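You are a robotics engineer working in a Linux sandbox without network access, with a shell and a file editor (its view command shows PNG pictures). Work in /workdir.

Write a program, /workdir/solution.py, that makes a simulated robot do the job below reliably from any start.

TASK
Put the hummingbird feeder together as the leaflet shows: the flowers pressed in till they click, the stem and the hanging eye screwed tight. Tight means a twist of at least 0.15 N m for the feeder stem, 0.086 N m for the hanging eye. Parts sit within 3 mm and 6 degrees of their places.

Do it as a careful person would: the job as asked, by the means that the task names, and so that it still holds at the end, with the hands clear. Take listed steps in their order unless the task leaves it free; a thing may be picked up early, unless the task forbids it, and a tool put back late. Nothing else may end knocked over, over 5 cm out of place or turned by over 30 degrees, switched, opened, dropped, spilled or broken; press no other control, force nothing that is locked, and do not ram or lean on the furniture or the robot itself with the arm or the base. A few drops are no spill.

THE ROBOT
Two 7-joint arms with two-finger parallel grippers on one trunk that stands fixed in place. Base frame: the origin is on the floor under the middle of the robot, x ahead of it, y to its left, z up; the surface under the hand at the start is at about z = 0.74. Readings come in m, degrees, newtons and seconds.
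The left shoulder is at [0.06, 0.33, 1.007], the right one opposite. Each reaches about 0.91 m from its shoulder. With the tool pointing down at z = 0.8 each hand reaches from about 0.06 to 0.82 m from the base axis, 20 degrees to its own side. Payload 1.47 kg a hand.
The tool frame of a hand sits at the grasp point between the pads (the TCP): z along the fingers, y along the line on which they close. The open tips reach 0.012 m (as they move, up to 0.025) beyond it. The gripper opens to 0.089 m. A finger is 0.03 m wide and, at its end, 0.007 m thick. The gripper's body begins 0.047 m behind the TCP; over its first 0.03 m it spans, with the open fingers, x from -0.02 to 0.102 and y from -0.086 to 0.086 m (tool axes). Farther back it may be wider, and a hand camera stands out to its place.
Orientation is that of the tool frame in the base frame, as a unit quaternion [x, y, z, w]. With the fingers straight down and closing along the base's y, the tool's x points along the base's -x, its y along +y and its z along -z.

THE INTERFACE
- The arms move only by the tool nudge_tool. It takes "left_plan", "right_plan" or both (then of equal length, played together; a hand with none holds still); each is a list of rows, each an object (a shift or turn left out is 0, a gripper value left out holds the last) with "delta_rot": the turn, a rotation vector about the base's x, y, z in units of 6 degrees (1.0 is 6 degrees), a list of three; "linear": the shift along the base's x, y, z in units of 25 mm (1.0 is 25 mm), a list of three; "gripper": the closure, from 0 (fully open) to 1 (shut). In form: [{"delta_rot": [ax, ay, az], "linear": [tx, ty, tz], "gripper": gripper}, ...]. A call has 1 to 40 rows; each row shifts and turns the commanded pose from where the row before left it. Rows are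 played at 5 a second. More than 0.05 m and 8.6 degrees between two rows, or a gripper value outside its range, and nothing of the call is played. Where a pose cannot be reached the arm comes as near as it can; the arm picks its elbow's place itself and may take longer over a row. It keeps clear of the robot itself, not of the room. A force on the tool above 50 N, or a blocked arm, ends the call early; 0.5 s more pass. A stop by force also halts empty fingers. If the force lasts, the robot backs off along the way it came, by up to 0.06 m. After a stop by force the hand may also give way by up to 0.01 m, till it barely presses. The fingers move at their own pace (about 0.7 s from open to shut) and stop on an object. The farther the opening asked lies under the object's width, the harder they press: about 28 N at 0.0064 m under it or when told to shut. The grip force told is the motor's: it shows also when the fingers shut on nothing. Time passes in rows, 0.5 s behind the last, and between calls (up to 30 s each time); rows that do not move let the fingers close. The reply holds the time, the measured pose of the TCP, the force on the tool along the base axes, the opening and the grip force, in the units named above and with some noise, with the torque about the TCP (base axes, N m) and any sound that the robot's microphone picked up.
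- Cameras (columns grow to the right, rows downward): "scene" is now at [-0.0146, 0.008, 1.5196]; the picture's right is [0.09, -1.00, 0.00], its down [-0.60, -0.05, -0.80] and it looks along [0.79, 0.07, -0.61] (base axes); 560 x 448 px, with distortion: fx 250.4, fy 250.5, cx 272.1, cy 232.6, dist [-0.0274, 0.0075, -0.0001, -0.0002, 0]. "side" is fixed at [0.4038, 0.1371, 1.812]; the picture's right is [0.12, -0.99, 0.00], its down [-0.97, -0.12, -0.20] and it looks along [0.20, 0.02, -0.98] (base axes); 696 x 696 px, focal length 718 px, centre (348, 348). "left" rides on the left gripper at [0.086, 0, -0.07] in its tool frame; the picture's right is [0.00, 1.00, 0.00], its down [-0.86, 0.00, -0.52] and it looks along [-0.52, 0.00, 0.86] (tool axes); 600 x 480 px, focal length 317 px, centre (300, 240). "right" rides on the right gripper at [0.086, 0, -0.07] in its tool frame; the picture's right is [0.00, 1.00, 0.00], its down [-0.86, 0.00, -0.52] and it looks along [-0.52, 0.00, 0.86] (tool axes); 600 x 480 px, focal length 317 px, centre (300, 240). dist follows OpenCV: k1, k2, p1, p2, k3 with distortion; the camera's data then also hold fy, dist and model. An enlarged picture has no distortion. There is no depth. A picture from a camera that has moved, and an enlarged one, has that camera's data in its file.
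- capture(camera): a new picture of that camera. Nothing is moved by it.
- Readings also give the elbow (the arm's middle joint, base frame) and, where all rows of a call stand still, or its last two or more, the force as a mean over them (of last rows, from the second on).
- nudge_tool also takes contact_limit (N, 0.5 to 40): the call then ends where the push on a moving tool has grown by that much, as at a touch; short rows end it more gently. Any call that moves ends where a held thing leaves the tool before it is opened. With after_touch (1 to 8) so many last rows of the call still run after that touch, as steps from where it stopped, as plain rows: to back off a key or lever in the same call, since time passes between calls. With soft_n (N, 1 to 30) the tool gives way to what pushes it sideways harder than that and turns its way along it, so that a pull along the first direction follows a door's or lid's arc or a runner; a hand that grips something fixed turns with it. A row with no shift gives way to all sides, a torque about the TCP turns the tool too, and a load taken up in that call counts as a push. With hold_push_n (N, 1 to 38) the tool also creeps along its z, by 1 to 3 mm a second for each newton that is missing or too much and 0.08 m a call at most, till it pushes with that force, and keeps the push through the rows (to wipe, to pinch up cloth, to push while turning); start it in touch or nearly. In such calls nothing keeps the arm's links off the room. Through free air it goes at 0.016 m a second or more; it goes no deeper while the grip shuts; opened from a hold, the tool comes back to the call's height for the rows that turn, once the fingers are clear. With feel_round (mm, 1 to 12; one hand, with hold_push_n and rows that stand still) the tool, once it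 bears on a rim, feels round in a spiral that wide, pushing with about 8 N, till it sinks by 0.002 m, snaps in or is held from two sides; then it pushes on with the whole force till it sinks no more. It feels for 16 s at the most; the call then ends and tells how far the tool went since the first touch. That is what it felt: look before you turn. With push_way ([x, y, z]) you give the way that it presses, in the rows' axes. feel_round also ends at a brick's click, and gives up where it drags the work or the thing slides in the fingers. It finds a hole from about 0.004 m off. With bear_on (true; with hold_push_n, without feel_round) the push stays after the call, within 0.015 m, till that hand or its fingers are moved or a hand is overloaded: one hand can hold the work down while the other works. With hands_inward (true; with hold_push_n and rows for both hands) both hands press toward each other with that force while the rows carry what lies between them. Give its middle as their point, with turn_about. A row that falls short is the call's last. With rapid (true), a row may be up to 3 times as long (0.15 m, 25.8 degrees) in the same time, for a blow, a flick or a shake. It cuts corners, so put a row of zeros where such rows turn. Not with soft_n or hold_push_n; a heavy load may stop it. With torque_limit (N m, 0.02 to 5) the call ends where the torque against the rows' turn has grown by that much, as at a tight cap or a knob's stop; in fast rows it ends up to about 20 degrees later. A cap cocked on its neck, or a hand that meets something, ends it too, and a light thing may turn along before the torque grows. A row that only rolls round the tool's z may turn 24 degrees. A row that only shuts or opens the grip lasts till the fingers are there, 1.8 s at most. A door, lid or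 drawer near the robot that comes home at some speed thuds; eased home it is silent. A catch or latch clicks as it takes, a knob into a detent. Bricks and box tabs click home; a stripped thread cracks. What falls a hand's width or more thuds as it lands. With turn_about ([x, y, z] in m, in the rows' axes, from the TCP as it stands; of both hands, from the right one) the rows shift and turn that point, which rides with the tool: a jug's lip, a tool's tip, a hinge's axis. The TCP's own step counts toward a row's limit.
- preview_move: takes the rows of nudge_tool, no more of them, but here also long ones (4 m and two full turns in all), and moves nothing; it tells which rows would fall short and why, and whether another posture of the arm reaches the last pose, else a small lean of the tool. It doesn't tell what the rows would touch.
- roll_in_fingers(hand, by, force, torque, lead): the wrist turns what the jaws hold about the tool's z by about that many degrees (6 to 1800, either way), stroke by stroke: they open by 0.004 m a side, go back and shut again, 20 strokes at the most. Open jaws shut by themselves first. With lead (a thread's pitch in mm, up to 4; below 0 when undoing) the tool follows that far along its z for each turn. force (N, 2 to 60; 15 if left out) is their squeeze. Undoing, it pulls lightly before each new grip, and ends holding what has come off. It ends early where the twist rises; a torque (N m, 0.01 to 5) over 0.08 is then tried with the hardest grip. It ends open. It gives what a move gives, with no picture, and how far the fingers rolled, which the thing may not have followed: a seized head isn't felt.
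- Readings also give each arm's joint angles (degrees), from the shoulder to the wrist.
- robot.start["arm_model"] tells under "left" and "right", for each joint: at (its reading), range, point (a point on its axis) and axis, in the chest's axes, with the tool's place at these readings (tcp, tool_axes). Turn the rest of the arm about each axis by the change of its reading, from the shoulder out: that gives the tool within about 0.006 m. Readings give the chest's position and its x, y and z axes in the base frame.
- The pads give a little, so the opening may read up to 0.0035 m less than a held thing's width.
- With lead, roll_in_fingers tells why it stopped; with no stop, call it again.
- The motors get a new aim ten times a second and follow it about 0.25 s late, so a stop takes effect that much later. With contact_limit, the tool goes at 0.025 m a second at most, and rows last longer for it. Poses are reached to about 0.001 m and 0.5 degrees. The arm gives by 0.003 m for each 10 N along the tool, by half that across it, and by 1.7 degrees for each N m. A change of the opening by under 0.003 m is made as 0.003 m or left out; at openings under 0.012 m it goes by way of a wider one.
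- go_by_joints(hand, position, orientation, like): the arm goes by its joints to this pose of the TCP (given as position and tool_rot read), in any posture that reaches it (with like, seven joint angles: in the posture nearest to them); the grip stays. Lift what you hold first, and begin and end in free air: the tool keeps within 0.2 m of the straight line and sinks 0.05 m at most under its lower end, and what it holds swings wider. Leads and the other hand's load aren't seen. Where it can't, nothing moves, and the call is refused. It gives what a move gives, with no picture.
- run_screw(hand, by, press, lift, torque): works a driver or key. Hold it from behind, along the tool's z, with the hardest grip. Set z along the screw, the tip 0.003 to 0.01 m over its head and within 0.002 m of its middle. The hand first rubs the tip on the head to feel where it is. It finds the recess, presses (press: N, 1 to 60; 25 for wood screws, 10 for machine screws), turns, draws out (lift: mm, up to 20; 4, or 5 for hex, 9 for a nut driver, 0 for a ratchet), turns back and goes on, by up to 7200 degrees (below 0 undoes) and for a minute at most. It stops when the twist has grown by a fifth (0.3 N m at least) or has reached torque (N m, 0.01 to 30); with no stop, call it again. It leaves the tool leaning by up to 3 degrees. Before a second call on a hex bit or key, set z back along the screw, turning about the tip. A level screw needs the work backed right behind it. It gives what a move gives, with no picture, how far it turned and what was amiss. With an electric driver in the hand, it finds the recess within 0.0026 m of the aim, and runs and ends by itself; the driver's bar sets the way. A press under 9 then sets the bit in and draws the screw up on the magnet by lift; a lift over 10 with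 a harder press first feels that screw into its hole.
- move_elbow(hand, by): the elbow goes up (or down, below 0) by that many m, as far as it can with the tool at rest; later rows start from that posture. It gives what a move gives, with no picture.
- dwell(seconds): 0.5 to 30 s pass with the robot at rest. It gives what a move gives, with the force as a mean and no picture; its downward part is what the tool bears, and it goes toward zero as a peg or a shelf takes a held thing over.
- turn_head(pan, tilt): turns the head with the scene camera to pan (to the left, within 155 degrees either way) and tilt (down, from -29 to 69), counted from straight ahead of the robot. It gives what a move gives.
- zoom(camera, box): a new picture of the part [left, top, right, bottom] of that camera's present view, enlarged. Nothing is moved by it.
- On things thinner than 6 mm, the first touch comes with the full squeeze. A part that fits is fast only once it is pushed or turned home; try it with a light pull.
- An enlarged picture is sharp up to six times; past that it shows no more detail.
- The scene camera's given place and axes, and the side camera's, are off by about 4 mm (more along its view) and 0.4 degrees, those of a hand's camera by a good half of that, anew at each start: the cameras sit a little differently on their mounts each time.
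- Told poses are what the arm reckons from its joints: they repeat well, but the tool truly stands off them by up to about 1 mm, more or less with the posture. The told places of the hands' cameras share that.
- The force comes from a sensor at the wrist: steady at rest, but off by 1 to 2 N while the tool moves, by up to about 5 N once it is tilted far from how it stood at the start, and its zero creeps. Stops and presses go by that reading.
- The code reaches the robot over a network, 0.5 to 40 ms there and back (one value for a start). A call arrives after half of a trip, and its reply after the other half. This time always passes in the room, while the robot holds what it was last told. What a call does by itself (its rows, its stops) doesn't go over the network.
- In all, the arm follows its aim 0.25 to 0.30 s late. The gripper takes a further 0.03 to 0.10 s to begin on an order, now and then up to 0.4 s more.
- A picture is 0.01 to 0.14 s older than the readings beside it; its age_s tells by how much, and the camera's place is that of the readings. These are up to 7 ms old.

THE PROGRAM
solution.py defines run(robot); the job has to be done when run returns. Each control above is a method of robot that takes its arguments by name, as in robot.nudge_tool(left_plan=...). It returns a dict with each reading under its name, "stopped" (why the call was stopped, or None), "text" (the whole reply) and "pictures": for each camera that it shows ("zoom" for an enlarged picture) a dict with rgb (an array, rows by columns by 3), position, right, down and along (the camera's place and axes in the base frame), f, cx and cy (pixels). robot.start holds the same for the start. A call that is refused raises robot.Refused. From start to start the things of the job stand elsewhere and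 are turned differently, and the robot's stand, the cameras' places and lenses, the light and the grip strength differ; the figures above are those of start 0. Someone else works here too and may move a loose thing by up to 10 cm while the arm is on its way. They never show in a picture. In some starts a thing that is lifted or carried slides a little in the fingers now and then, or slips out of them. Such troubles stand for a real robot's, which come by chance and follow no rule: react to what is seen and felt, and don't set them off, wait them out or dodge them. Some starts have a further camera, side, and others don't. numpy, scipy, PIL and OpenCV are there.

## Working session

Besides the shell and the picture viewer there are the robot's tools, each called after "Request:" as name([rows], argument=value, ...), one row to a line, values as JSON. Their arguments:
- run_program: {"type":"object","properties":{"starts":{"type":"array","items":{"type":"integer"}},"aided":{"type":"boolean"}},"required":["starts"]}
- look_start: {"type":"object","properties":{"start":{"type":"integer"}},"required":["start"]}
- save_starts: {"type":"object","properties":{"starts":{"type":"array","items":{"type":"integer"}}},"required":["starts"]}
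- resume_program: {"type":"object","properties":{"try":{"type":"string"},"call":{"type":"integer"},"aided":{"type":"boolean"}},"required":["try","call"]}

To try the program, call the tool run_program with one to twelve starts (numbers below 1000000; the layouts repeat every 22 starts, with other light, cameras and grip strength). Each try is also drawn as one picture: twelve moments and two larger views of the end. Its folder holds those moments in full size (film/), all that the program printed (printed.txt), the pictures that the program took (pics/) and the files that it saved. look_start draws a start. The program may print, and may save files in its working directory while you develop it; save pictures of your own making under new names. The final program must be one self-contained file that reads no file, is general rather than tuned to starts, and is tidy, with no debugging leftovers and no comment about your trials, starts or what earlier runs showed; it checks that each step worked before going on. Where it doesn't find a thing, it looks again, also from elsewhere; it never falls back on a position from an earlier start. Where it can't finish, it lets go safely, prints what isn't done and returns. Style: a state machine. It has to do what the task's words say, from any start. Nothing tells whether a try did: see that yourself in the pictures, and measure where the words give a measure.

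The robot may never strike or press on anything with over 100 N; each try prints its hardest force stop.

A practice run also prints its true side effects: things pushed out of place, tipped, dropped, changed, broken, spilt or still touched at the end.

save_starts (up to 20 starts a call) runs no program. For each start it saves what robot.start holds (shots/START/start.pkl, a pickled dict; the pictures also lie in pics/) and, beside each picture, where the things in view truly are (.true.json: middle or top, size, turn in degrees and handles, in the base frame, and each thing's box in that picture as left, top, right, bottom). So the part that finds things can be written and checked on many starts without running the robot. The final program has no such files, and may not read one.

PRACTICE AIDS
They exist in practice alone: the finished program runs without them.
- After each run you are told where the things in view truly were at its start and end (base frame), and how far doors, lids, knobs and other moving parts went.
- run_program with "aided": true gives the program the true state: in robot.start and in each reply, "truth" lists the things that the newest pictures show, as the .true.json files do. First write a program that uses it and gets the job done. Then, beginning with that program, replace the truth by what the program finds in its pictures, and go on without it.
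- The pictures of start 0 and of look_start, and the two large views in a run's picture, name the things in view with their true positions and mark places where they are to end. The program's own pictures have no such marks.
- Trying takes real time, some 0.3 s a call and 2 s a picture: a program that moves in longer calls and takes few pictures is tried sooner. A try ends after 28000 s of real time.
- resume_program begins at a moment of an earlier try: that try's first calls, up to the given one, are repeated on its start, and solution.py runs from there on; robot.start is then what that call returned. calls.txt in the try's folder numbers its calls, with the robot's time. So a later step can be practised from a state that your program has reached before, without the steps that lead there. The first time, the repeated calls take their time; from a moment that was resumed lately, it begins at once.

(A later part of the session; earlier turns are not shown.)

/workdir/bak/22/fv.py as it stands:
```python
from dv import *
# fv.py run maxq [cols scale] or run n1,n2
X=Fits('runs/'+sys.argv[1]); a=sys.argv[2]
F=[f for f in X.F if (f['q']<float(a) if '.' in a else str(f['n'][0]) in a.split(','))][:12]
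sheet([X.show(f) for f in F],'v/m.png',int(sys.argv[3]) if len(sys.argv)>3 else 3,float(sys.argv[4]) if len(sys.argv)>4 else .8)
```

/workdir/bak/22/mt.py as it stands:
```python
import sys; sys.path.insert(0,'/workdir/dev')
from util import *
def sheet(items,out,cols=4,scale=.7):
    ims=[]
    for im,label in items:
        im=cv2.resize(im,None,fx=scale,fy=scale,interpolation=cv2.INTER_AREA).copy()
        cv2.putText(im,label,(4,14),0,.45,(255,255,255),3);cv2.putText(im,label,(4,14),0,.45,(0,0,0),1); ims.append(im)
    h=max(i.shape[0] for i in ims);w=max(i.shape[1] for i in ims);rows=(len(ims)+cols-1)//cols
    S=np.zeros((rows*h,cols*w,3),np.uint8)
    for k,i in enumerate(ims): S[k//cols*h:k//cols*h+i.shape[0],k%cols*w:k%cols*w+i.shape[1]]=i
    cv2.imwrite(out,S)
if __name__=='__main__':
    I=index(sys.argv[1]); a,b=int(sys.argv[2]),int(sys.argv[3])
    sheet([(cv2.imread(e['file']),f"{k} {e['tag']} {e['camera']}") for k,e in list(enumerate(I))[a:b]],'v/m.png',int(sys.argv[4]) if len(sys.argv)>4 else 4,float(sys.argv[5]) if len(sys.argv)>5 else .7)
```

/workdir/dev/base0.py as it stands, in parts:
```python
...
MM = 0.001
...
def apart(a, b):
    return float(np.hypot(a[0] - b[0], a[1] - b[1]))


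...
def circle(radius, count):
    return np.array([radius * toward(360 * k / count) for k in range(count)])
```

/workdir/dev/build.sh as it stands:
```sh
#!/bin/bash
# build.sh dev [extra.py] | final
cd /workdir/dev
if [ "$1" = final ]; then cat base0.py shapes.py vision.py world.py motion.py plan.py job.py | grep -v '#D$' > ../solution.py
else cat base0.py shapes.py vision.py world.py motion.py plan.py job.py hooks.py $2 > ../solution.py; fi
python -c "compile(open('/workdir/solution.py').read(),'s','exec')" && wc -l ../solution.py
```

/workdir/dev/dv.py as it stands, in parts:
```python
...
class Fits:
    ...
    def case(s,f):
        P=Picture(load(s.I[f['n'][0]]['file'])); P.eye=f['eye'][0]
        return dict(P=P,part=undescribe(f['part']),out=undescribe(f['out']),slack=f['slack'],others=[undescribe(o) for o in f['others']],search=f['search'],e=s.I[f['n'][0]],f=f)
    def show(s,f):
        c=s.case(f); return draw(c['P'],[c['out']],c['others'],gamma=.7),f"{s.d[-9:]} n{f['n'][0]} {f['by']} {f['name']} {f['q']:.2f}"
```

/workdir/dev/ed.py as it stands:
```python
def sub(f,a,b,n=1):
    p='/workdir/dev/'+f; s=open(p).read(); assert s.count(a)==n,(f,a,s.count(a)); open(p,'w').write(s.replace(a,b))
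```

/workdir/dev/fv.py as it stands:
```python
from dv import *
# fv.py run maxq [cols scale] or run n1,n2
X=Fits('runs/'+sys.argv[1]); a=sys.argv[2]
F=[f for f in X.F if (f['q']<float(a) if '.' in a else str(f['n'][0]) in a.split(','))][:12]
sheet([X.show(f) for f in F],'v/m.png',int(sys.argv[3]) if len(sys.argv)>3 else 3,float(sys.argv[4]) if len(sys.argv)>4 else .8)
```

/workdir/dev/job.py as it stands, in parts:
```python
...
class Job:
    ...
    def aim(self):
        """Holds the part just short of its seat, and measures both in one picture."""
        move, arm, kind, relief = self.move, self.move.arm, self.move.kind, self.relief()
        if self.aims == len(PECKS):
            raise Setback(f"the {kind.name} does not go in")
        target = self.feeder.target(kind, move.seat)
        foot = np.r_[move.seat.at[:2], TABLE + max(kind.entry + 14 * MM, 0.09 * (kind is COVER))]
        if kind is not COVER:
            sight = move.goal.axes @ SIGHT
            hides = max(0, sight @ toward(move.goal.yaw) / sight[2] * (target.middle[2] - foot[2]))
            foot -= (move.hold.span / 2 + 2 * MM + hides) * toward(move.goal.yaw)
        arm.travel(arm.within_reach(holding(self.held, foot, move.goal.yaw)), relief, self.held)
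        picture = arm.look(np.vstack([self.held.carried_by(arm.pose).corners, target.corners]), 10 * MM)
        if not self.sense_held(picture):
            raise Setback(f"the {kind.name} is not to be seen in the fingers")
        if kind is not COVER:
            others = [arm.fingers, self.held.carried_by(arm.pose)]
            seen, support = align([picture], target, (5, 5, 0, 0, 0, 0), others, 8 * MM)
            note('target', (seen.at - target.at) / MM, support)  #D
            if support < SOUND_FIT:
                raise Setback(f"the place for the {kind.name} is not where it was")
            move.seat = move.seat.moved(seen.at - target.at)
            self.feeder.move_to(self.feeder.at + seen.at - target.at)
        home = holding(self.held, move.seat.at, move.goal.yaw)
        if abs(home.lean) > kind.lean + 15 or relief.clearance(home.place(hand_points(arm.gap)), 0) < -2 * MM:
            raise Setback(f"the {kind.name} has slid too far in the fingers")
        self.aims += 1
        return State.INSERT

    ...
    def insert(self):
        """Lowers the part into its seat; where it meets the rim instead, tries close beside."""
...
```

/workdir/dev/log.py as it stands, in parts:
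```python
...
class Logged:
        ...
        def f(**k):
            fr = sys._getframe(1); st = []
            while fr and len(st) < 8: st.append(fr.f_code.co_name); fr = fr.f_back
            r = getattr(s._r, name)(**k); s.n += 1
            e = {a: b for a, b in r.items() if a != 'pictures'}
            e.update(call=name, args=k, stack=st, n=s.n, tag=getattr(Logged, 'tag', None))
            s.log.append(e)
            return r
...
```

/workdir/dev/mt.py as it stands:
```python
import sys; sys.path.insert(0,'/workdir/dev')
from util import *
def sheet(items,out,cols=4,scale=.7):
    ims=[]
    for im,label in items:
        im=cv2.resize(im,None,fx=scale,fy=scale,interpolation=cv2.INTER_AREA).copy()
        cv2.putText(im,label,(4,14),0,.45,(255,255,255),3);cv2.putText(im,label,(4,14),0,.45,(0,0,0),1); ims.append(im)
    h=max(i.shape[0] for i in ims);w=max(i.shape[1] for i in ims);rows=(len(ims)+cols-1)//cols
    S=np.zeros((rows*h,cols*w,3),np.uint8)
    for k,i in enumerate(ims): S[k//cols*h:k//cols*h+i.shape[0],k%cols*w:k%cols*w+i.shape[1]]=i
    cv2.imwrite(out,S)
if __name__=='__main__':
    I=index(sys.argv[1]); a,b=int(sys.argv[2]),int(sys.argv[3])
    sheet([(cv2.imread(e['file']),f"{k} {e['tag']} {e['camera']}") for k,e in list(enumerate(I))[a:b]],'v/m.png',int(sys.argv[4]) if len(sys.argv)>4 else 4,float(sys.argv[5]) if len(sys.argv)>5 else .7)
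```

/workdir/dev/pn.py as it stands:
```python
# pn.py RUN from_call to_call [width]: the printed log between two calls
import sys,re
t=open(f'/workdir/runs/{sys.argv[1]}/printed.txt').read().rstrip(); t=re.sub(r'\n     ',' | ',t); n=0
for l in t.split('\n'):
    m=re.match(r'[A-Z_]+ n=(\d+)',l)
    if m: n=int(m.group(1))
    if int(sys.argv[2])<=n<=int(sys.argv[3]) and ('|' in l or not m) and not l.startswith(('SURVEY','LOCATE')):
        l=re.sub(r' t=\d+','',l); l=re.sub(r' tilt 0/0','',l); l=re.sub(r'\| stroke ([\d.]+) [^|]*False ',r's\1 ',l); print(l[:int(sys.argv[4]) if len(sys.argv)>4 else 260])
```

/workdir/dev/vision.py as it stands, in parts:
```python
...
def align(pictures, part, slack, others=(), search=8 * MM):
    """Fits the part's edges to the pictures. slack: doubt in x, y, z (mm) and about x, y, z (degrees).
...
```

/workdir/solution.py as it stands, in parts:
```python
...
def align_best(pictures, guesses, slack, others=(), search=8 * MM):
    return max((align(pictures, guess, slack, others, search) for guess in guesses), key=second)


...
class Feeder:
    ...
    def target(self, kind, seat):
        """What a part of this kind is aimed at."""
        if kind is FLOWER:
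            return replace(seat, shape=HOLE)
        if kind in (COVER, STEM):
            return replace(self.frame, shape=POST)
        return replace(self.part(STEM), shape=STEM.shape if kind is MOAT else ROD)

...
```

Request:
run_program(starts=[225,222,245,240,214,252,236,223,253,200,104], aided=true)

```text
start 225: the program ran to its end; ended at 843 s after 588 calls; force stops 0; side effects: none; picture: runs/047_start225/film.png
truly, at the start (base frame, m): feeder basin middle [0.721, 0.145, 0.778], turned -97.0 degrees; feeder cover middle [0.663, 0.421, 0.755], turned -123.0 degrees; ant moat middle [0.819, -0.018, 0.753], turned -59.0 degrees; moat seal middle [0.736, -0.105, 0.744], turned -120.0 degrees; feeder flower middle [0.606, -0.025, 0.757], turned -99.0 degrees; feeder flower middle [0.596, -0.088, 0.757], turned -99.0 degrees; feeder flower middle [0.587, -0.152, 0.757], turned -99.0 degrees; feeder flower middle [0.669, -0.035, 0.757], turned -99.0 degrees; feeder flower middle [0.66, -0.098, 0.757], turned -99.0 degrees; feeder flower middle [0.65, -0.161, 0.757], turned -99.0 degrees; feeder stem middle [0.883, 0.075, 0.791], turned -103.0 degrees; hanging eye middle [0.715, -0.227, 0.764], turned -121.0 degrees; flower block middle [0.628, -0.093, 0.749], turned -99.0 degrees
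truly, at the end (base frame, m): feeder basin middle [0.652, 0.179, 0.778], turned -130.0 degrees; feeder cover middle [0.653, 0.18, 0.789], turned -179.0 degrees; ant moat middle [0.652, 0.18, 0.876], turned -45.0 degrees; moat seal middle [0.653, 0.179, 0.89], turned -87.0 degrees; feeder flower middle [0.681, 0.132, 0.785], turned -113.0 degrees; feeder flower middle [0.624, 0.228, 0.785], turned -92.0 degrees; feeder flower middle [0.597, 0.179, 0.785], turned -32.0 degrees; feeder flower middle [0.709, 0.181, 0.785], turned -7.0 degrees; feeder flower middle [0.625, 0.131, 0.785], turned -131.0 degrees; feeder flower middle [0.68, 0.229, 0.785], turned -161.0 degrees; feeder stem middle [0.652, 0.179, 0.855], turned -53.0 degrees; hanging eye middle [0.652, 0.179, 0.918], turned -121.0 degrees

start 222: the program ran to its end; ended at 762 s after 558 calls; force stops 0; side effects: none; picture: runs/047_start222/film.png
truly, at the start (base frame, m): feeder basin middle [0.719, 0.16, 0.778], turned -96.0 degrees; feeder cover middle [0.726, 0.426, 0.755], turned -71.0 degrees; ant moat middle [0.808, -0.087, 0.753], turned -73.0 degrees; moat seal middle [0.755, -0.183, 0.744], turned -94.0 degrees; feeder flower middle [0.597, -0.061, 0.757], turned -79.0 degrees; feeder flower middle [0.61, -0.124, 0.757], turned -79.0 degrees; feeder flower middle [0.622, -0.187, 0.757], turned -79.0 degrees; feeder flower middle [0.66, -0.049, 0.757], turned -79.0 degrees; feeder flower middle [0.672, -0.112, 0.757], turned -79.0 degrees; feeder flower middle [0.685, -0.174, 0.757], turned -79.0 degrees; feeder stem middle [0.79, -0.015, 0.791], turned -99.0 degrees; hanging eye middle [0.809, -0.216, 0.764], turned -60.0 degrees; flower block middle [0.641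, -0.118, 0.749], turned -79.0 degrees
truly, at the end (base frame, m): feeder basin middle [0.646, 0.163, 0.778], turned -151.0 degrees; feeder cover middle [0.646, 0.164, 0.789], turned -151.0 degrees; ant moat middle [0.646, 0.164, 0.876], turned -84.0 degrees; moat seal middle [0.646, 0.164, 0.89], turned -88.0 degrees; feeder flower middle [0.647, 0.22, 0.785], turned -118.0 degrees; feeder flower middle [0.598, 0.193, 0.785], turned -104.0 degrees; feeder flower middle [0.596, 0.137, 0.785], turned -87.0 degrees; feeder flower middle [0.644, 0.108, 0.785], turned -109.0 degrees; feeder flower middle [0.694, 0.135, 0.785], turned -56.0 degrees; feeder flower middle [0.695, 0.191, 0.785], turned -111.0 degrees; feeder stem middle [0.646, 0.163, 0.855], turned -52.0 degrees; hanging eye middle [0.646, 0.163, 0.918], turned 33.0 degrees

start 245: the program ran to its end; ended at 789 s after 558 calls; force stops 0; side effects: none; picture: runs/047_start245/film.png
truly, at the start (base frame, m): feeder basin middle [0.7, 0.166, 0.778], turned -82.0 degrees; feeder cover middle [0.643, 0.418, 0.755], turned -79.0 degrees; ant moat middle [0.782, -0.103, 0.753], turned -119.0 degrees; moat seal middle [0.762, -0.171, 0.744], turned -114.0 degrees; feeder flower middle [0.604, 0.019, 0.757], turned -94.0 degrees; feeder flower middle [0.6, -0.044, 0.757], turned -94.0 degrees; feeder flower middle [0.596, -0.108, 0.757], turned -94.0 degrees; feeder flower middle [0.668, 0.015, 0.757], turned -94.0 degrees; feeder flower middle [0.664, -0.048, 0.757], turned -94.0 degrees; feeder flower middle [0.66, -0.112, 0.757], turned -94.0 degrees; feeder stem middle [0.78, 0.005, 0.791], turned -97.0 degrees; hanging eye middle [0.764, -0.238, 0.764], turned -69.0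 degrees; flower block middle [0.632, -0.046, 0.749], turned -94.0 degrees
truly, at the end (base frame, m): feeder basin middle [0.655, 0.206, 0.778], turned -92.0 degrees; feeder cover middle [0.655, 0.206, 0.789], turned -118.0 degrees; ant moat middle [0.656, 0.206, 0.876], turned -108.0 degrees; moat seal middle [0.655, 0.206, 0.89], turned -145.0 degrees; feeder flower middle [0.711, 0.208, 0.785], turned -70.0 degrees; feeder flower middle [0.599, 0.204, 0.785], turned -83.0 degrees; feeder flower middle [0.681, 0.255, 0.785], turned -132.0 degrees; feeder flower middle [0.628, 0.156, 0.785], turned -124.0 degrees; feeder flower middle [0.684, 0.158, 0.785], turned -72.0 degrees; feeder flower middle [0.625, 0.253, 0.785], turned -137.0 degrees; feeder stem middle [0.655, 0.206, 0.855], turned -15.0 degrees; hanging eye middle [0.655, 0.206, 0.918], turned 55.0 degrees

start 240: the program ran to its end; ended at 824 s after 585 calls; force stops 0; side effects: none; picture: runs/047_start240/film.png
truly, at the start (base frame, m): feeder basin middle [0.716, 0.143, 0.778], turned -100.0 degrees; feeder cover middle [0.683, 0.418, 0.755], turned -110.0 degrees; ant moat middle [0.81, -0.122, 0.753], turned -51.0 degrees; moat seal middle [0.742, -0.148, 0.744], turned -80.0 degrees; feeder flower middle [0.545, -0.021, 0.757], turned -89.0 degrees; feeder flower middle [0.546, -0.085, 0.757], turned -89.0 degrees; feeder flower middle [0.547, -0.149, 0.757], turned -89.0 degrees; feeder flower middle [0.609, -0.02, 0.757], turned -89.0 degrees; feeder flower middle [0.61, -0.084, 0.757], turned -89.0 degrees; feeder flower middle [0.611, -0.148, 0.757], turned -89.0 degrees; feeder stem middle [0.858, 0.014, 0.791], turned -91.0 degrees; hanging eye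 middle [0.678, -0.102, 0.764], turned -128.0 degrees; flower block middle [0.578, -0.085, 0.749], turned -89.0 degrees
truly, at the end (base frame, m): feeder basin middle [0.661, 0.246, 0.778], turned -156.0 degrees; feeder cover middle [0.66, 0.247, 0.789], turned -170.0 degrees; ant moat middle [0.661, 0.246, 0.876], turned -34.0 degrees; moat seal middle [0.661, 0.246, 0.89], turned -56.0 degrees; feeder flower middle [0.697, 0.204, 0.785], turned -62.0 degrees; feeder flower middle [0.624, 0.29, 0.785], turned -103.0 degrees; feeder flower middle [0.605, 0.237, 0.785], turned -177.0 degrees; feeder flower middle [0.715, 0.257, 0.785], turned 178.0 degrees; feeder flower middle [0.679, 0.3, 0.785], turned -175.0 degrees; feeder flower middle [0.641, 0.194, 0.785], turned -117.0 degrees; feeder stem middle [0.661, 0.246, 0.855], turned -45.0 degrees; hanging eye middle [0.661, 0.246, 0.918], turned -121.0 degrees

start 214: the program ran to its end; ended at 790 s after 534 calls; force stops 0; side effects: none; picture: runs/047_start214/film.png
truly, at the start (base frame, m): feeder basin middle [0.708, 0.124, 0.778], turned -89.0 degrees; feeder cover middle [0.662, 0.429, 0.755], turned -107.0 degrees; ant moat middle [0.771, -0.033, 0.753], turned -78.0 degrees; moat seal middle [0.868, -0.073, 0.744], turned -120.0 degrees; feeder flower middle [0.558, -0.035, 0.757], turned -94.0 degrees; feeder flower middle [0.553, -0.099, 0.757], turned -94.0 degrees; feeder flower middle [0.548, -0.163, 0.757], turned -94.0 degrees; feeder flower middle [0.622, -0.04, 0.757], turned -94.0 degrees; feeder flower middle [0.617, -0.104, 0.757], turned -94.0 degrees; feeder flower middle [0.612, -0.168, 0.757], turned -94.0 degrees; feeder stem middle [0.681, -0.011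, 0.791], turned -94.0 degrees; hanging eye middle [0.74, -0.222, 0.764], turned -116.0 degrees; flower block middle [0.585, -0.101, 0.749], turned -94.0 degrees
truly, at the end (base frame, m): feeder basin middle [0.642, 0.143, 0.778], turned -131.0 degrees; feeder cover middle [0.642, 0.144, 0.789], turned -175.0 degrees; ant moat middle [0.642, 0.143, 0.876], turned -84.0 degrees; moat seal middle [0.641, 0.143, 0.89], turned -138.0 degrees; feeder flower middle [0.674, 0.098, 0.785], turned -103.0 degrees; feeder flower middle [0.61, 0.189, 0.785], turned -101.0 degrees; feeder flower middle [0.586, 0.139, 0.785], turned 169.0 degrees; feeder flower middle [0.698, 0.149, 0.785], turned -132.0 degrees; feeder flower middle [0.618, 0.093, 0.785], turned -122.0 degrees; feeder flower middle [0.666, 0.194, 0.785], turned -19.0 degrees; feeder stem middle [0.642, 0.143, 0.855], turned -31.0 degrees; hanging eye middle [0.642, 0.143, 0.918], turned 57.0 degrees; flower block middle [0.585, -0.101, 0.749], turned -95.0 degrees

start 252: the program ran to its end; ended at 803 s after 568 calls; force stops 0; side effects: none; picture: runs/047_start252/film.png
truly, at the start (base frame, m): feeder basin middle [0.713, 0.169, 0.778], turned -90.0 degrees; feeder cover middle [0.705, 0.383, 0.755], turned -90.0 degrees; ant moat middle [0.816, -0.102, 0.753], turned -91.0 degrees; moat seal middle [0.745, -0.139, 0.744], turned -90.0 degrees; feeder flower middle [0.564, -0.017, 0.757], turned -64.0 degrees; feeder flower middle [0.593, -0.074, 0.757], turned -64.0 degrees; feeder flower middle [0.621, -0.132, 0.757], turned -64.0 degrees; feeder flower middle [0.622, 0.011, 0.757], turned -64.0 degrees; feeder flower middle [0.65, -0.046, 0.757], turned -64.0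 degrees; feeder flower middle [0.679, -0.103, 0.757], turned -64.0 degrees; feeder stem middle [0.806, 0.05, 0.791], turned -65.0 degrees; hanging eye middle [0.796, -0.24, 0.764], turned -96.0 degrees; flower block middle [0.621, -0.06, 0.749], turned -64.0 degrees
truly, at the end (base frame, m): feeder basin middle [0.657, 0.2, 0.778], turned -169.0 degrees; feeder cover middle [0.657, 0.201, 0.789], turned 171.0 degrees; ant moat middle [0.657, 0.201, 0.876], turned -71.0 degrees; moat seal middle [0.657, 0.2, 0.89], turned -86.0 degrees; feeder flower middle [0.677, 0.148, 0.785], turned -132.0 degrees; feeder flower middle [0.712, 0.192, 0.785], turned 159.0 degrees; feeder flower middle [0.622, 0.157, 0.785], turned -102.0 degrees; feeder flower middle [0.636, 0.253, 0.785], turned -126.0 degrees; feeder flower middle [0.601, 0.209, 0.785], turned 173.0 degrees; feeder flower middle [0.692, 0.244, 0.785], turned -161.0 degrees; feeder stem middle [0.657, 0.2, 0.855], turned -55.0 degrees; hanging eye middle [0.657, 0.2, 0.918], turned 49.0 degrees

start 236: the program ran to its end; ended at 814 s after 558 calls; force stops 0; side effects: none; picture: runs/047_start236/film.png
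truly, at the start (base frame, m): feeder basin middle [0.708, 0.124, 0.778], turned -89.0 degrees; feeder cover middle [0.662, 0.429, 0.755], turned -107.0 degrees; ant moat middle [0.771, -0.033, 0.753], turned -78.0 degrees; moat seal middle [0.868, -0.073, 0.744], turned -120.0 degrees; feeder flower middle [0.558, -0.035, 0.757], turned -94.0 degrees; feeder flower middle [0.553, -0.099, 0.757], turned -94.0 degrees; feeder flower middle [0.548, -0.163, 0.757], turned -94.0 degrees; feeder flower middle [0.622, -0.04, 0.757], turned -94.0 degrees; feeder flower middle [0.617, -0.104, 0.757], turned -94.0 degrees; feeder flower middle [0.612, -0.168, 0.757], turned -94.0 degrees; feeder stem middle [0.681, -0.011, 0.791], turned -94.0 degrees; hanging eye middle [0.74, -0.222, 0.764], turned -116.0 degrees; flower block middle [0.585, -0.101, 0.749], turned -94.0 degrees
truly, at the end (base frame, m): feeder basin middle [0.66, 0.215, 0.778], turned -99.0 degrees; feeder cover middle [0.659, 0.215, 0.789], turned -136.0 degrees; ant moat middle [0.66, 0.215, 0.876], turned -73.0 degrees; moat seal middle [0.66, 0.215, 0.89], turned -124.0 degrees; feeder flower middle [0.713, 0.2, 0.785], turned -66.0 degrees; feeder flower middle [0.605, 0.23, 0.785], turned -33.0 degrees; feeder flower middle [0.699, 0.254, 0.785], turned -143.0 degrees; feeder flower middle [0.619, 0.176, 0.785], turned -90.0 degrees; feeder flower middle [0.673, 0.16, 0.785], turned -84.0 degrees; feeder flower middle [0.645, 0.269, 0.785], turned -147.0 degrees; feeder stem middle [0.66, 0.215, 0.855], turned -7.0 degrees; hanging eye middle [0.66, 0.215, 0.918], turned 57.0 degrees; flower block middle [0.585, -0.101, 0.749], turned -94.0 degrees

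start 223: the program ran to its end; ended at 819 s after 589 calls; force stops 0; side effects: none; picture: runs/047_start223/film.png
truly, at the start (base frame, m): feeder basin middle [0.7, 0.166, 0.778], turned -82.0 degrees; feeder cover middle [0.643, 0.418, 0.755], turned -79.0 degrees; ant moat middle [0.782, -0.103, 0.753], turned -119.0 degrees; moat seal middle [0.762, -0.171, 0.744], turned -114.0 degrees; feeder flower middle [0.604, 0.019, 0.757], turned -94.0 degrees; feeder flower middle [0.6, -0.044, 0.757], turned -94.0 degrees; feeder flower middle [0.596, -0.108, 0.757], turned -94.0 degrees; feeder flower middle [0.668, 0.015, 0.757], turned -94.0 degrees; feeder flower middle [0.664, -0.048, 0.757], turned -94.0 degrees; feeder flower middle [0.66, -0.112, 0.757], turned -94.0 degrees; feeder stem middle [0.78, 0.005, 0.791], turned -97.0 degrees; hanging eye middle [0.764, -0.238, 0.764], turned -69.0 degrees; flower block middle [0.632, -0.046, 0.749], turned -94.0 degrees
truly, at the end (base frame, m): feeder basin middle [0.64, 0.201, 0.778], turned 174.0 degrees; feeder cover middle [0.641, 0.201, 0.789], turned 155.0 degrees; ant moat middle [0.641, 0.201, 0.876], turned -169.0 degrees; moat seal middle [0.641, 0.201, 0.89], turned 157.0 degrees; feeder flower middle [0.645, 0.145, 0.785], turned -161.0 degrees; feeder flower middle [0.687, 0.232, 0.785], turned -157.0 degrees; feeder flower middle [0.595, 0.169, 0.785], turned 128.0 degrees; feeder flower middle [0.636, 0.256, 0.785], turned -110.0 degrees; feeder flower middle [0.691, 0.177, 0.785], turned -111.0 degrees; feeder flower middle [0.59, 0.225, 0.785], turned 138.0 degrees; feeder stem middle [0.64, 0.201, 0.855], turned -104.0 degrees; hanging eye middle [0.64, 0.201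, 0.918], turned -4.0 degrees

start 253: the program ran to its end; ended at 801 s after 566 calls; force stops 0; side effects: none; picture: runs/047_start253/film.png
truly, at the start (base frame, m): feeder basin middle [0.68, 0.16, 0.778], turned -69.0 degrees; feeder cover middle [0.704, 0.42, 0.755], turned -105.0 degrees; ant moat middle [0.766, -0.086, 0.753], turned -92.0 degrees; moat seal middle [0.67, -0.222, 0.744], turned -117.0 degrees; feeder flower middle [0.557, -0.03, 0.757], turned -74.0 degrees; feeder flower middle [0.574, -0.092, 0.757], turned -74.0 degrees; feeder flower middle [0.592, -0.153, 0.757], turned -74.0 degrees; feeder flower middle [0.619, -0.013, 0.757], turned -74.0 degrees; feeder flower middle [0.636, -0.074, 0.757], turned -74.0 degrees; feeder flower middle [0.653, -0.136, 0.757], turned -74.0 degrees; feeder stem middle [0.832, 0.014, 0.791], turned -63.0 degrees; hanging eye middle [0.834, -0.058, 0.764], turned -72.0 degrees; flower block middle [0.605, -0.083, 0.749], turned -74.0 degrees
truly, at the end (base frame, m): feeder basin middle [0.678, 0.16, 0.778], turned -87.0 degrees; feeder cover middle [0.677, 0.161, 0.789], turned -144.0 degrees; ant moat middle [0.678, 0.161, 0.876], turned -82.0 degrees; moat seal middle [0.678, 0.16, 0.89], turned -85.0 degrees; feeder flower middle [0.626, 0.183, 0.785], turned -73.0 degrees; feeder flower middle [0.632, 0.127, 0.785], turned -149.0 degrees; feeder flower middle [0.672, 0.216, 0.785], turned 14.0 degrees; feeder flower middle [0.729, 0.138, 0.785], turned -75.0 degrees; feeder flower middle [0.722, 0.193, 0.785], turned -144.0 degrees; feeder flower middle [0.683, 0.105, 0.785], turned -74.0 degrees; feeder stem middle [0.678, 0.16, 0.855], turned 4.0 degrees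; hanging eye middle [0.678, 0.16, 0.918], turned 52.0 degrees

start 200: the program ran to its end; ended at 1113 s after 754 calls; force stops 0; side effects: none; picture: runs/047_start200/film.png
truly, at the start (base frame, m): feeder basin middle [0.719, 0.16, 0.778], turned -96.0 degrees; feeder cover middle [0.726, 0.426, 0.755], turned -71.0 degrees; ant moat middle [0.808, -0.087, 0.753], turned -73.0 degrees; moat seal middle [0.755, -0.183, 0.744], turned -94.0 degrees; feeder flower middle [0.597, -0.061, 0.757], turned -79.0 degrees; feeder flower middle [0.61, -0.124, 0.757], turned -79.0 degrees; feeder flower middle [0.622, -0.187, 0.757], turned -79.0 degrees; feeder flower middle [0.66, -0.049, 0.757], turned -79.0 degrees; feeder flower middle [0.672, -0.112, 0.757], turned -79.0 degrees; feeder flower middle [0.685, -0.174, 0.757], turned -79.0 degrees; feeder stem middle [0.79, -0.015, 0.791], turned -99.0 degrees; hanging eye middle [0.809, -0.216, 0.764], turned -60.0 degrees; flower block middle [0.641, -0.118, 0.749], turned -79.0 degrees
truly, at the end (base frame, m): feeder basin middle [0.599, 0.229, 0.778], turned -155.0 degrees; feeder cover middle [0.599, 0.229, 0.789], turned -148.0 degrees; ant moat middle [0.6, 0.229, 0.876], turned -52.0 degrees; moat seal middle [0.599, 0.229, 0.89], turned -66.0 degrees; feeder flower middle [0.601, 0.173, 0.785], turned -118.0 degrees; feeder flower middle [0.552, 0.199, 0.785], turned -3.0 degrees; feeder flower middle [0.648, 0.203, 0.785], turned -76.0 degrees; feeder flower middle [0.596, 0.285, 0.785], turned -104.0 degrees; feeder flower middle [0.549, 0.255, 0.785], turned -160.0 degrees; feeder flower middle [0.646, 0.259, 0.785], turned -47.0 degrees; feeder stem middle [0.599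, 0.229, 0.855], turned -54.0 degrees; hanging eye middle [0.599, 0.229, 0.918], turned 68.0 degrees

start 104: the program ran to its end; ended at 1062 s after 778 calls; force stops 0; side effects: none; picture: runs/047_start104/film.png
truly, at the start (base frame, m): feeder basin middle [0.708, 0.124, 0.778], turned -89.0 degrees; feeder cover middle [0.662, 0.429, 0.755], turned -107.0 degrees; ant moat middle [0.771, -0.033, 0.753], turned -78.0 degrees; moat seal middle [0.868, -0.073, 0.744], turned -120.0 degrees; feeder flower middle [0.558, -0.035, 0.757], turned -94.0 degrees; feeder flower middle [0.553, -0.099, 0.757], turned -94.0 degrees; feeder flower middle [0.548, -0.163, 0.757], turned -94.0 degrees; feeder flower middle [0.622, -0.04, 0.757], turned -94.0 degrees; feeder flower middle [0.617, -0.104, 0.757], turned -94.0 degrees; feeder flower middle [0.612, -0.168, 0.757], turned -94.0 degrees; feeder stem middle [0.681, -0.011, 0.791], turned -94.0 degrees; hanging eye middle [0.74, -0.222, 0.764], turned -116.0 degrees; flower block middle [0.585, -0.101, 0.749], turned -94.0 degrees
truly, at the end (base frame, m): feeder basin middle [0.638, 0.144, 0.778], turned -134.0 degrees; feeder cover middle [0.638, 0.145, 0.789], turned -177.0 degrees; ant moat middle [0.638, 0.144, 0.876], turned -52.0 degrees; moat seal middle [0.638, 0.144, 0.89], turned -110.0 degrees; feeder flower middle [0.669, 0.097, 0.785], turned -106.0 degrees; feeder flower middle [0.608, 0.191, 0.785], turned -104.0 degrees; feeder flower middle [0.664, 0.195, 0.785], turned 161.0 degrees; feeder flower middle [0.582, 0.142, 0.785], turned -130.0 degrees; feeder flower middle [0.613, 0.095, 0.785], turned -111.0 degrees; feeder flower middle [0.694, 0.147, 0.785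], turned -83.0 degrees; feeder stem middle [0.638, 0.144, 0.855], turned -34.0 degrees; hanging eye middle [0.638, 0.144, 0.918], turned 58.0 degrees; flower block middle [0.586, -0.101, 0.749], turned -94.0 degrees
```

```bash
cd /workdir && python dev/sb.py 047 | grep -v "The feeder" | cut -c1-420
```

```text
== 047_start104
 n440-773 r0>0 l0>seat !AIM:_hanging_eye_does_not_go_@682 l0>seat => ok
== 047_start200
 n118-201 l4>seat !SLIP@141 r4>seat !APPROACH:_flower_not_as_seen@155 s.87:1/0 r4>seat => ok
 n201-281 l8>seat !APPROACH:_flower_not_as_seen@207 s.86:50/50 r20>49 s.68:50/50 l48>seat => ok
 n281-343 l12>seat !SLIP@296 s.65:180/180 l24>seat => ok
== 047_start214
== 047_start222
== 047_start223
== 047_start225
 n444-583 r0>0 !SLIP@460 r0>0 l0>seat => ok
== 047_start236
 n0-48 !LOCATE:_basin's_post_not_where_@8 l0>seat => ok
== 047_start240
 n0-47 !LOCATE:_basin's_post_not_where_@8 l8>seat => ok
== 047_start245
 n0-51 l0>seat !APPROACH:_cover_not_as_seen@17 l0>seat => ok
== 047_start252
== 047_start253
 n0-61 l0>seat !APPROACH:_cover_not_as_seen@17 l0>seat => ok
```

```bash
cd /workdir && python dev/pn.py 047_start104 470 740 330 | cut -c1-330 | grep -v "^CHOOSE\|^APPROACH" | head -20
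```

```text
GRIP n=478 | gap 0.006 [27.70] [0.00 0.20 -0.40] | gripped [-0.82 -0.37 45.20] 0.830 vs[0.7 0.8 -0.0] | bias [1.00 -0.03 -1.04]
AIM n=484 | held [-0.81 -0.86 -0.00] 0.719 | held is vs[-1.4 -0.4 -0.4] | target [-0.54 2.12 0.00] 0.357
INSERT n=487 | down [0.000 0.000 0.000] 8.8 [-0.20 -0.30 -0.30] True None | down [0.000 0.000 0.000] 8.8 [0.30 -0.40 -0.50] True None
AIM n=493 | held [0.13 0.01 0.00] 0.656 | held is vs[-1.0 -0.4 -0.1 tilt 0/1] | target [0.04 0.26 0.00] 0.321
INSERT n=496 | down [0.000 0.000 0.000] 9.0 [0.50 -0.60 0.00] True None | down [0.000 0.000 0.000] 9.0 [0.40 -0.70 0.20] True None | down [1.50 0.00 0.00] 9.0 [0.40 -0.20 -0.50] True None | down [1.50 0.00 0.00] 9.0 [0.30 -0.40 -0.40] True None | down [0.75 1.30 0.00] 8.9 [0.50 -0.40 -0.50] True None | down [0.75 1.30 0.00] 8.9 
AIM n=546 | held [-0.15 -0.33 -0.00] 0.526 | held is vs[-1.3 -0.8 -0.5 tilt 1/0] | target [0.16 0.09 0.00] 0.304
INSERT n=549 | down [0.000 0.000 0.000] 9.2 [0.50 -0.50 0.00] True None | down [0.000 0.000 0.000] 9.2 [0.40 -0.40 0.30] True None | down [1.50 0.00 0.00] 9.1 [0.40 -0.60 -0.10] True None | down [1.50 0.00 0.00] 9.1 [0.40 -0.60 -0.10] True None | down [0.75 1.30 0.00] 9.1 [0.40 -0.50 -0.40] True None | down [0.75 1.30 0.00] 9.1 
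Setback in AIM: the hanging eye does not go in
SET_DOWN n=682 | held [1.97 1.32 -0.01] 0.820 | slid [0.91 1.34 1.12] [0.004 0.009 0.000] 0.828 | held is vs[0.9 1.7 -1.2 tilt 1/1] | set down [-0.11 -1.13 -1.03]
GRIP n=706 | gap 0.006 [27.40] [1.00 -0.20 -0.30] | gripped [-1.19 -0.42 45.40] 0.868 vs[0.8 0.7 -0.1] | bias [1.15 -0.04 -0.87]
AIM n=715 | held [0.81 -0.52 0.01] 0.820 | held is vs[0.2 1.1 2.1 tilt 0/1] | target [-1.70 -2.29 0.00] 0.750
INSERT n=718 | down [0.000 0.000 0.000] 1.586 [1.20 0.20 0.10] True None
SCREW n=723 | axis [-0.95 -0.15 -1.75] -0.068 -0.093 s180.2 s360.5 s540.2 s720.1 s900.3 | stroke 1080.6 [0.6382 0.1439 0.9384] 0.006 [1.30 -0.30 0.80] [-0.010 0.040 0.010] True | twists (0.000 0.090 0.100 0.110 0.130 0.150) [1.10 0.10 12.90]
```

```bash
cd /workdir && python dev/fv.py 047_start104 486,495,717 3 0.7; grep -h "^ *target" runs/047*/printed.txt runs/040*/printed.txt | awk '{print $NF}' | sort -n | head -30 | tr '\n' ' '
```

```text
0.000 0.000 0.000 0.000 0.000 0.304 0.321 0.357 0.362 0.410 0.500 0.518 0.526 0.527 0.536 0.536 0.544 0.544 0.557 0.574 0.582 0.596 0.621 0.625 0.627 0.630 0.636 0.636 0.642 0.643 Traceback (most recent call last):
  File "/workdir/dev/fv.py", line 5, in <module>
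    sheet([X.show(f) for f in F],'v/m.png',int(sys.argv[3]) if len(sys.argv)>3 else 3,float(sys.argv[4]) if len(sys.argv)>4 else .8)
    ~~~~~^^^^^^^^^^^^^^^^^^^^^^^^^^^^^^^^^^^^^^^^^^^^^^^^^^^^^^^^^^^^^^^^^^^^^^^^^^^^^^^^^^^^^^^^^^^^^^^^^^^^^^^^^^^^^^^^^^^^^^^^^^^
  File "/workdir/dev/mt.py", line 8, in sheet
    h=max(i.shape[0] for i in ims);w=max(i.shape[1] for i in ims);rows=(len(ims)+cols-1)//cols
ValueError: max() iterable argument is empty
```

View /workdir/v/m.png

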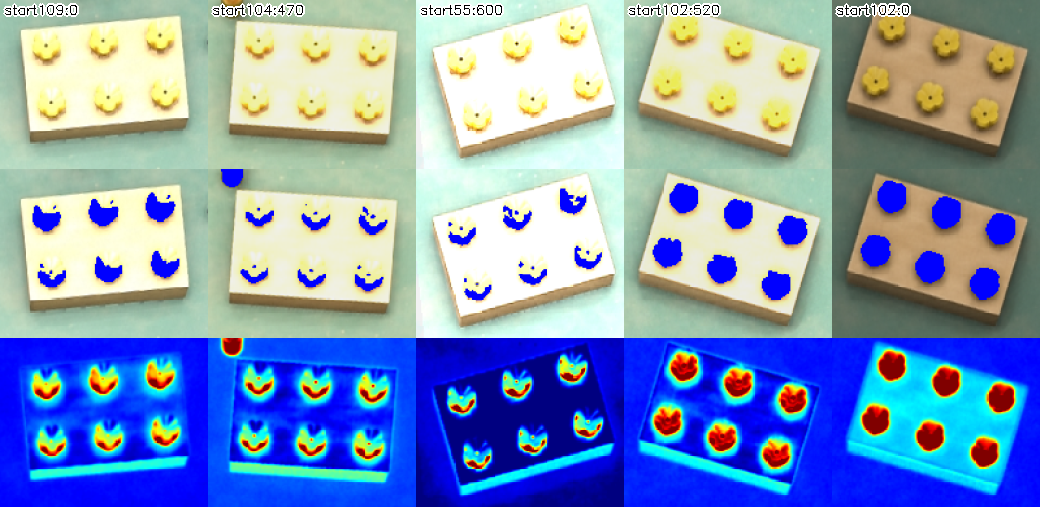

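```bash
cd /workdir && cat > dev/t26.py <<'E'
import sys; sys.path.insert(0,'/workdir/dev')
from dv import *
out=[]
for r in sys.argv[1:]:
    X=Fits('runs/'+r); out+=[X.show(f) for f in X.F if f['name']=='ROD']
sheet(out[:9],'v/m.png',3,.65)
E
python dev/t26.py 047_start104 040_start36
```

```text
(no output)
```

View /workdir/v/m.png

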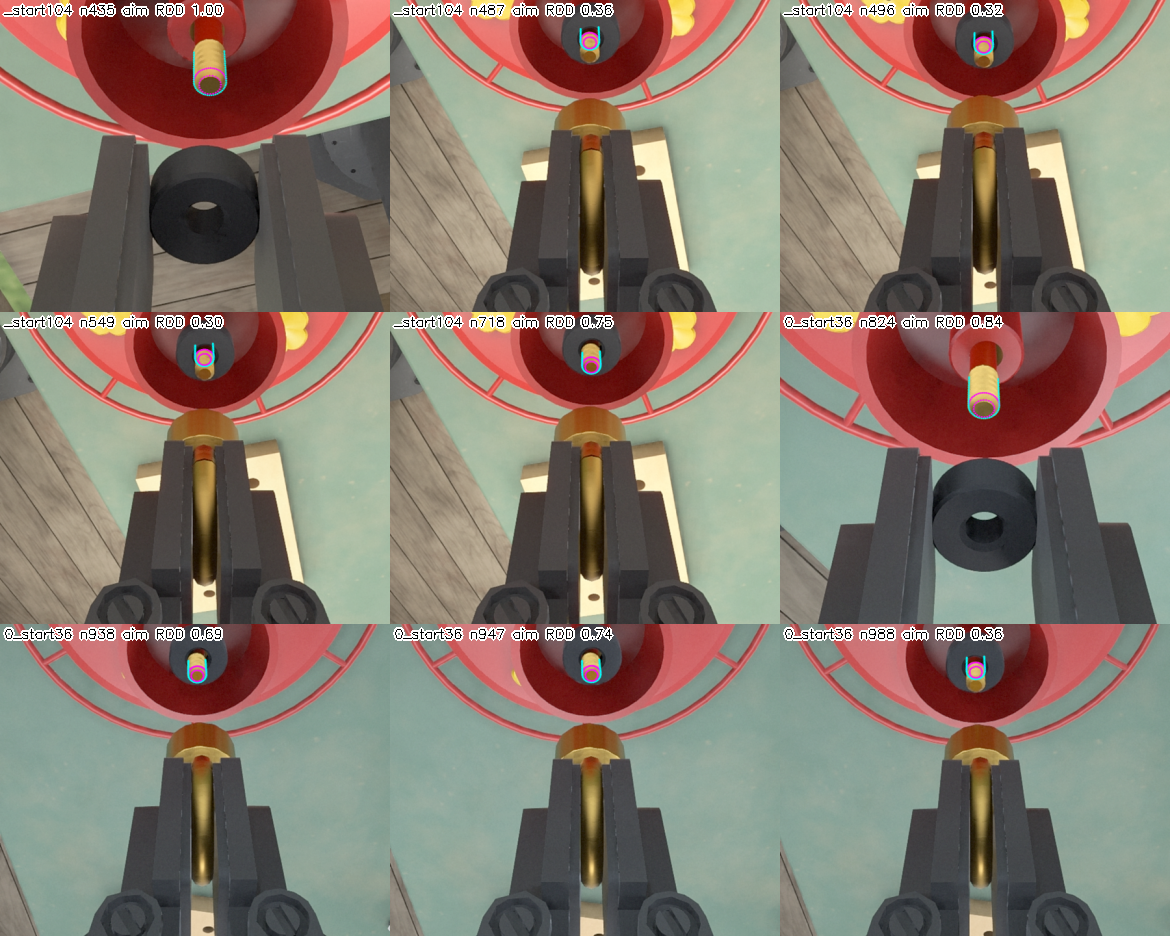

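```bash
cd /workdir && cat > dev/t27.py <<'E'
import sys; sys.path.insert(0,'/workdir/dev')
from dv import *
import glob,collections
from multiprocessing import Pool
def one(d):
    X=Fits(d); R=[]; holes=0
    for f in X.F:
        if f['by']!='aim': continue
        if f['name']=='HOLE':
            holes+=1
            if holes>2: continue
        c=X.case(f); t=c['part']
        fits=[align([c['P']],g,c['slack'],c['others'],8*MM) for g in [t,*map(t.moved,circle(4*MM,6))]]
        p,q=max(fits,key=second)
        R.append((d[5:],f['n'][0],f['name'],f['q'],q,apart(p.at,c['out'].at)/MM,(p.at-c['out'].at)[:2]/MM))
    return R
R=sum(Pool(2).map(one,sorted(glob.glob('runs/047*')+glob.glob('runs/040*'))),[])
for n in ('ROD','POST','HOLE','stem'):
    A=np.array([r[3:6] for r in R if r[2]==n]); print(n,len(A),np.percentile(A,[0,5,50,95,100],axis=0).T.round(2).tolist())
for r in R:
    if r[5]>.7 or r[4]<.5: print(r[0],r[1],r[2],np.round(r[3:6],2),r[6])
E
time python dev/t27.py | cut -c1-200
```

```text
ROD 47 [[0.3, 0.36, 0.82, 0.98, 1.0], [0.62, 0.65, 0.82, 0.98, 1.0], [0.0, 0.0, 0.0, 4.54, 4.92]]
POST 22 [[0.5, 0.64, 0.78, 0.92, 0.98], [0.5, 0.64, 0.8, 0.92, 0.98], [0.0, 0.0, 0.0, 0.08, 0.12]]
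HOLE 42 [[0.74, 0.91, 0.96, 1.0, 1.0], [0.74, 0.91, 0.96, 1.0, 1.0], [0.0, 0.0, 0.0, 0.0, 0.0]]
stem 27 [[0.0, 0.0, 0.7, 0.93, 1.0], [0.0, 0.0, 0.7, 0.93, 1.0], [0.0, 0.0, 0.0, 0.05, 0.07]]
040_start36 504 stem [0. 0. 0.] [0. 0.]
040_start36 537 stem [0. 0. 0.] [0. 0.]
040_start36 571 stem [0. 0. 0.] [0. 0.]
040_start36 601 stem [0. 0. 0.] [0. 0.]
040_start36 632 stem [0. 0. 0.] [0. 0.]
040_start36 988 ROD [0.36 0.76 4.39] [ 0.06 -4.39]
047_start104 487 ROD [0.36 0.77 4.61] [-1.31 -4.42]
047_start104 496 ROD [0.32 0.75 4.81] [-1.39 -4.61]
047_start104 549 ROD [0.3  0.68 4.92] [-1.36 -4.73]
047_start200 597 stem [0.41 0.41 0.  ] [0. 0.]
real	0m8.423s
user	0m15.466s
sys	0m0.311s
```

```bash
cd /workdir && python - <<'E'
import sys; sys.path.insert(0,'dev')
from ed import sub
sub('job.py','''            seen, support = align([picture], target, (5, 5, 0, 0, 0, 0), others, 8 * MM)
''','''            guesses = [target, *map(target.moved, circle(4 * MM, 6))]
            seen, support = align_best([picture], guesses, (5, 5, 0, 0, 0, 0), others)
''')
E
dev/build.sh final; awk 'length>120{print FILENAME":"FNR": "$0}' solution.py; mkdir -p bak/48 && cp dev/{base0,shapes,vision,world,motion,plan,job,hooks}.py solution.py bak/48/; sed -n '/^class Overhead/,/def explain/p' solution.py
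```

```text
1715 ../solution.py
class Overhead(Picture):
    """Pictures from one point, joined into one that looks straight down, with a pixel for each cell of the table.

    unexplained holds, for each tint, the pixels that no part accounts for yet.
    """

    def __init__(self, pictures):
        eye, rgb = pictures[0].eye, np.zeros(GRID.shape, np.uint8)
        for picture in pictures:
            pixels = picture.project(GRID).astype(np.float32)
            inside = np.all((pixels >= 1) & (pixels <= picture.size - 2), axis=2)
            rgb[inside] = cv2.remap(picture.rgb, pixels, None, cv2.INTER_LINEAR)[inside]
        row, column = (eye - CORNER)[:2] / CELL + 0.5
        super().__init__({"rgb": rgb, "position": eye, "right": (0, 1, 0), "down": (1, 0, 0), "along": -UP,
                          "f": (eye[2] - TABLE) / CELL, "cx": column, "cy": row})
        greenish = (self.redness < -0.02) & (np.abs(self.yellowness - 0.07) < 0.08) & (self.light > 150)
        if not greenish.any():
            raise Setback("the table is not in view")
        red, yellow = (channel - np.median(channel[greenish]) + usual
                       for channel, usual in ((self.redness, -0.125), (self.yellowness, 0.06)))
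        light = self.light / np.median(self.light[greenish])
        glare = (self.light > 620) & (self.redness > -0.02) & (light > 1.1)
        red = np.where(glare, np.maximum(red, 0.01), red)
        self.green = (red < -0.05) & (np.abs(yellow - 0.06) < 0.06) & (light > 0.45)
        warm = (red > -0.04) & (red < 0.25) & (yellow > 0.085)
        washed_out = grown(grown(glare & (yellow < 0.11), -3 * MM), 21 * MM)
        gold = warm & (yellow > np.where(washed_out & (light > 1.15), 0.16, 0.23))
        dark = (light < 0.62) & (light > 0) & (np.abs(red) < 0.18) & (yellow < 0.1)
        self.white = (np.abs(red) < 0.05) & (np.abs(yellow) < 0.05) & ((light > 1.3) | glare)
        self.pale = (warm & (light > 0.7)) | glare
        wood = largest_hull(self.pale & warm & ~gold & (red > 0), 3 * MM)
        self.unexplained = {"red": (red > 0.25) & (yellow < 0.2),
                            "gold": gold | (warm & grown(gold, 9 * MM) & ~grown(wood, 6 * MM) & ~washed_out),
                            "rubber": dark & grown(grown(dark & (yellow < 0.025), -CELL), 9 * MM)}

    def explain(self, parts, doubt=4.5 * MM):
```

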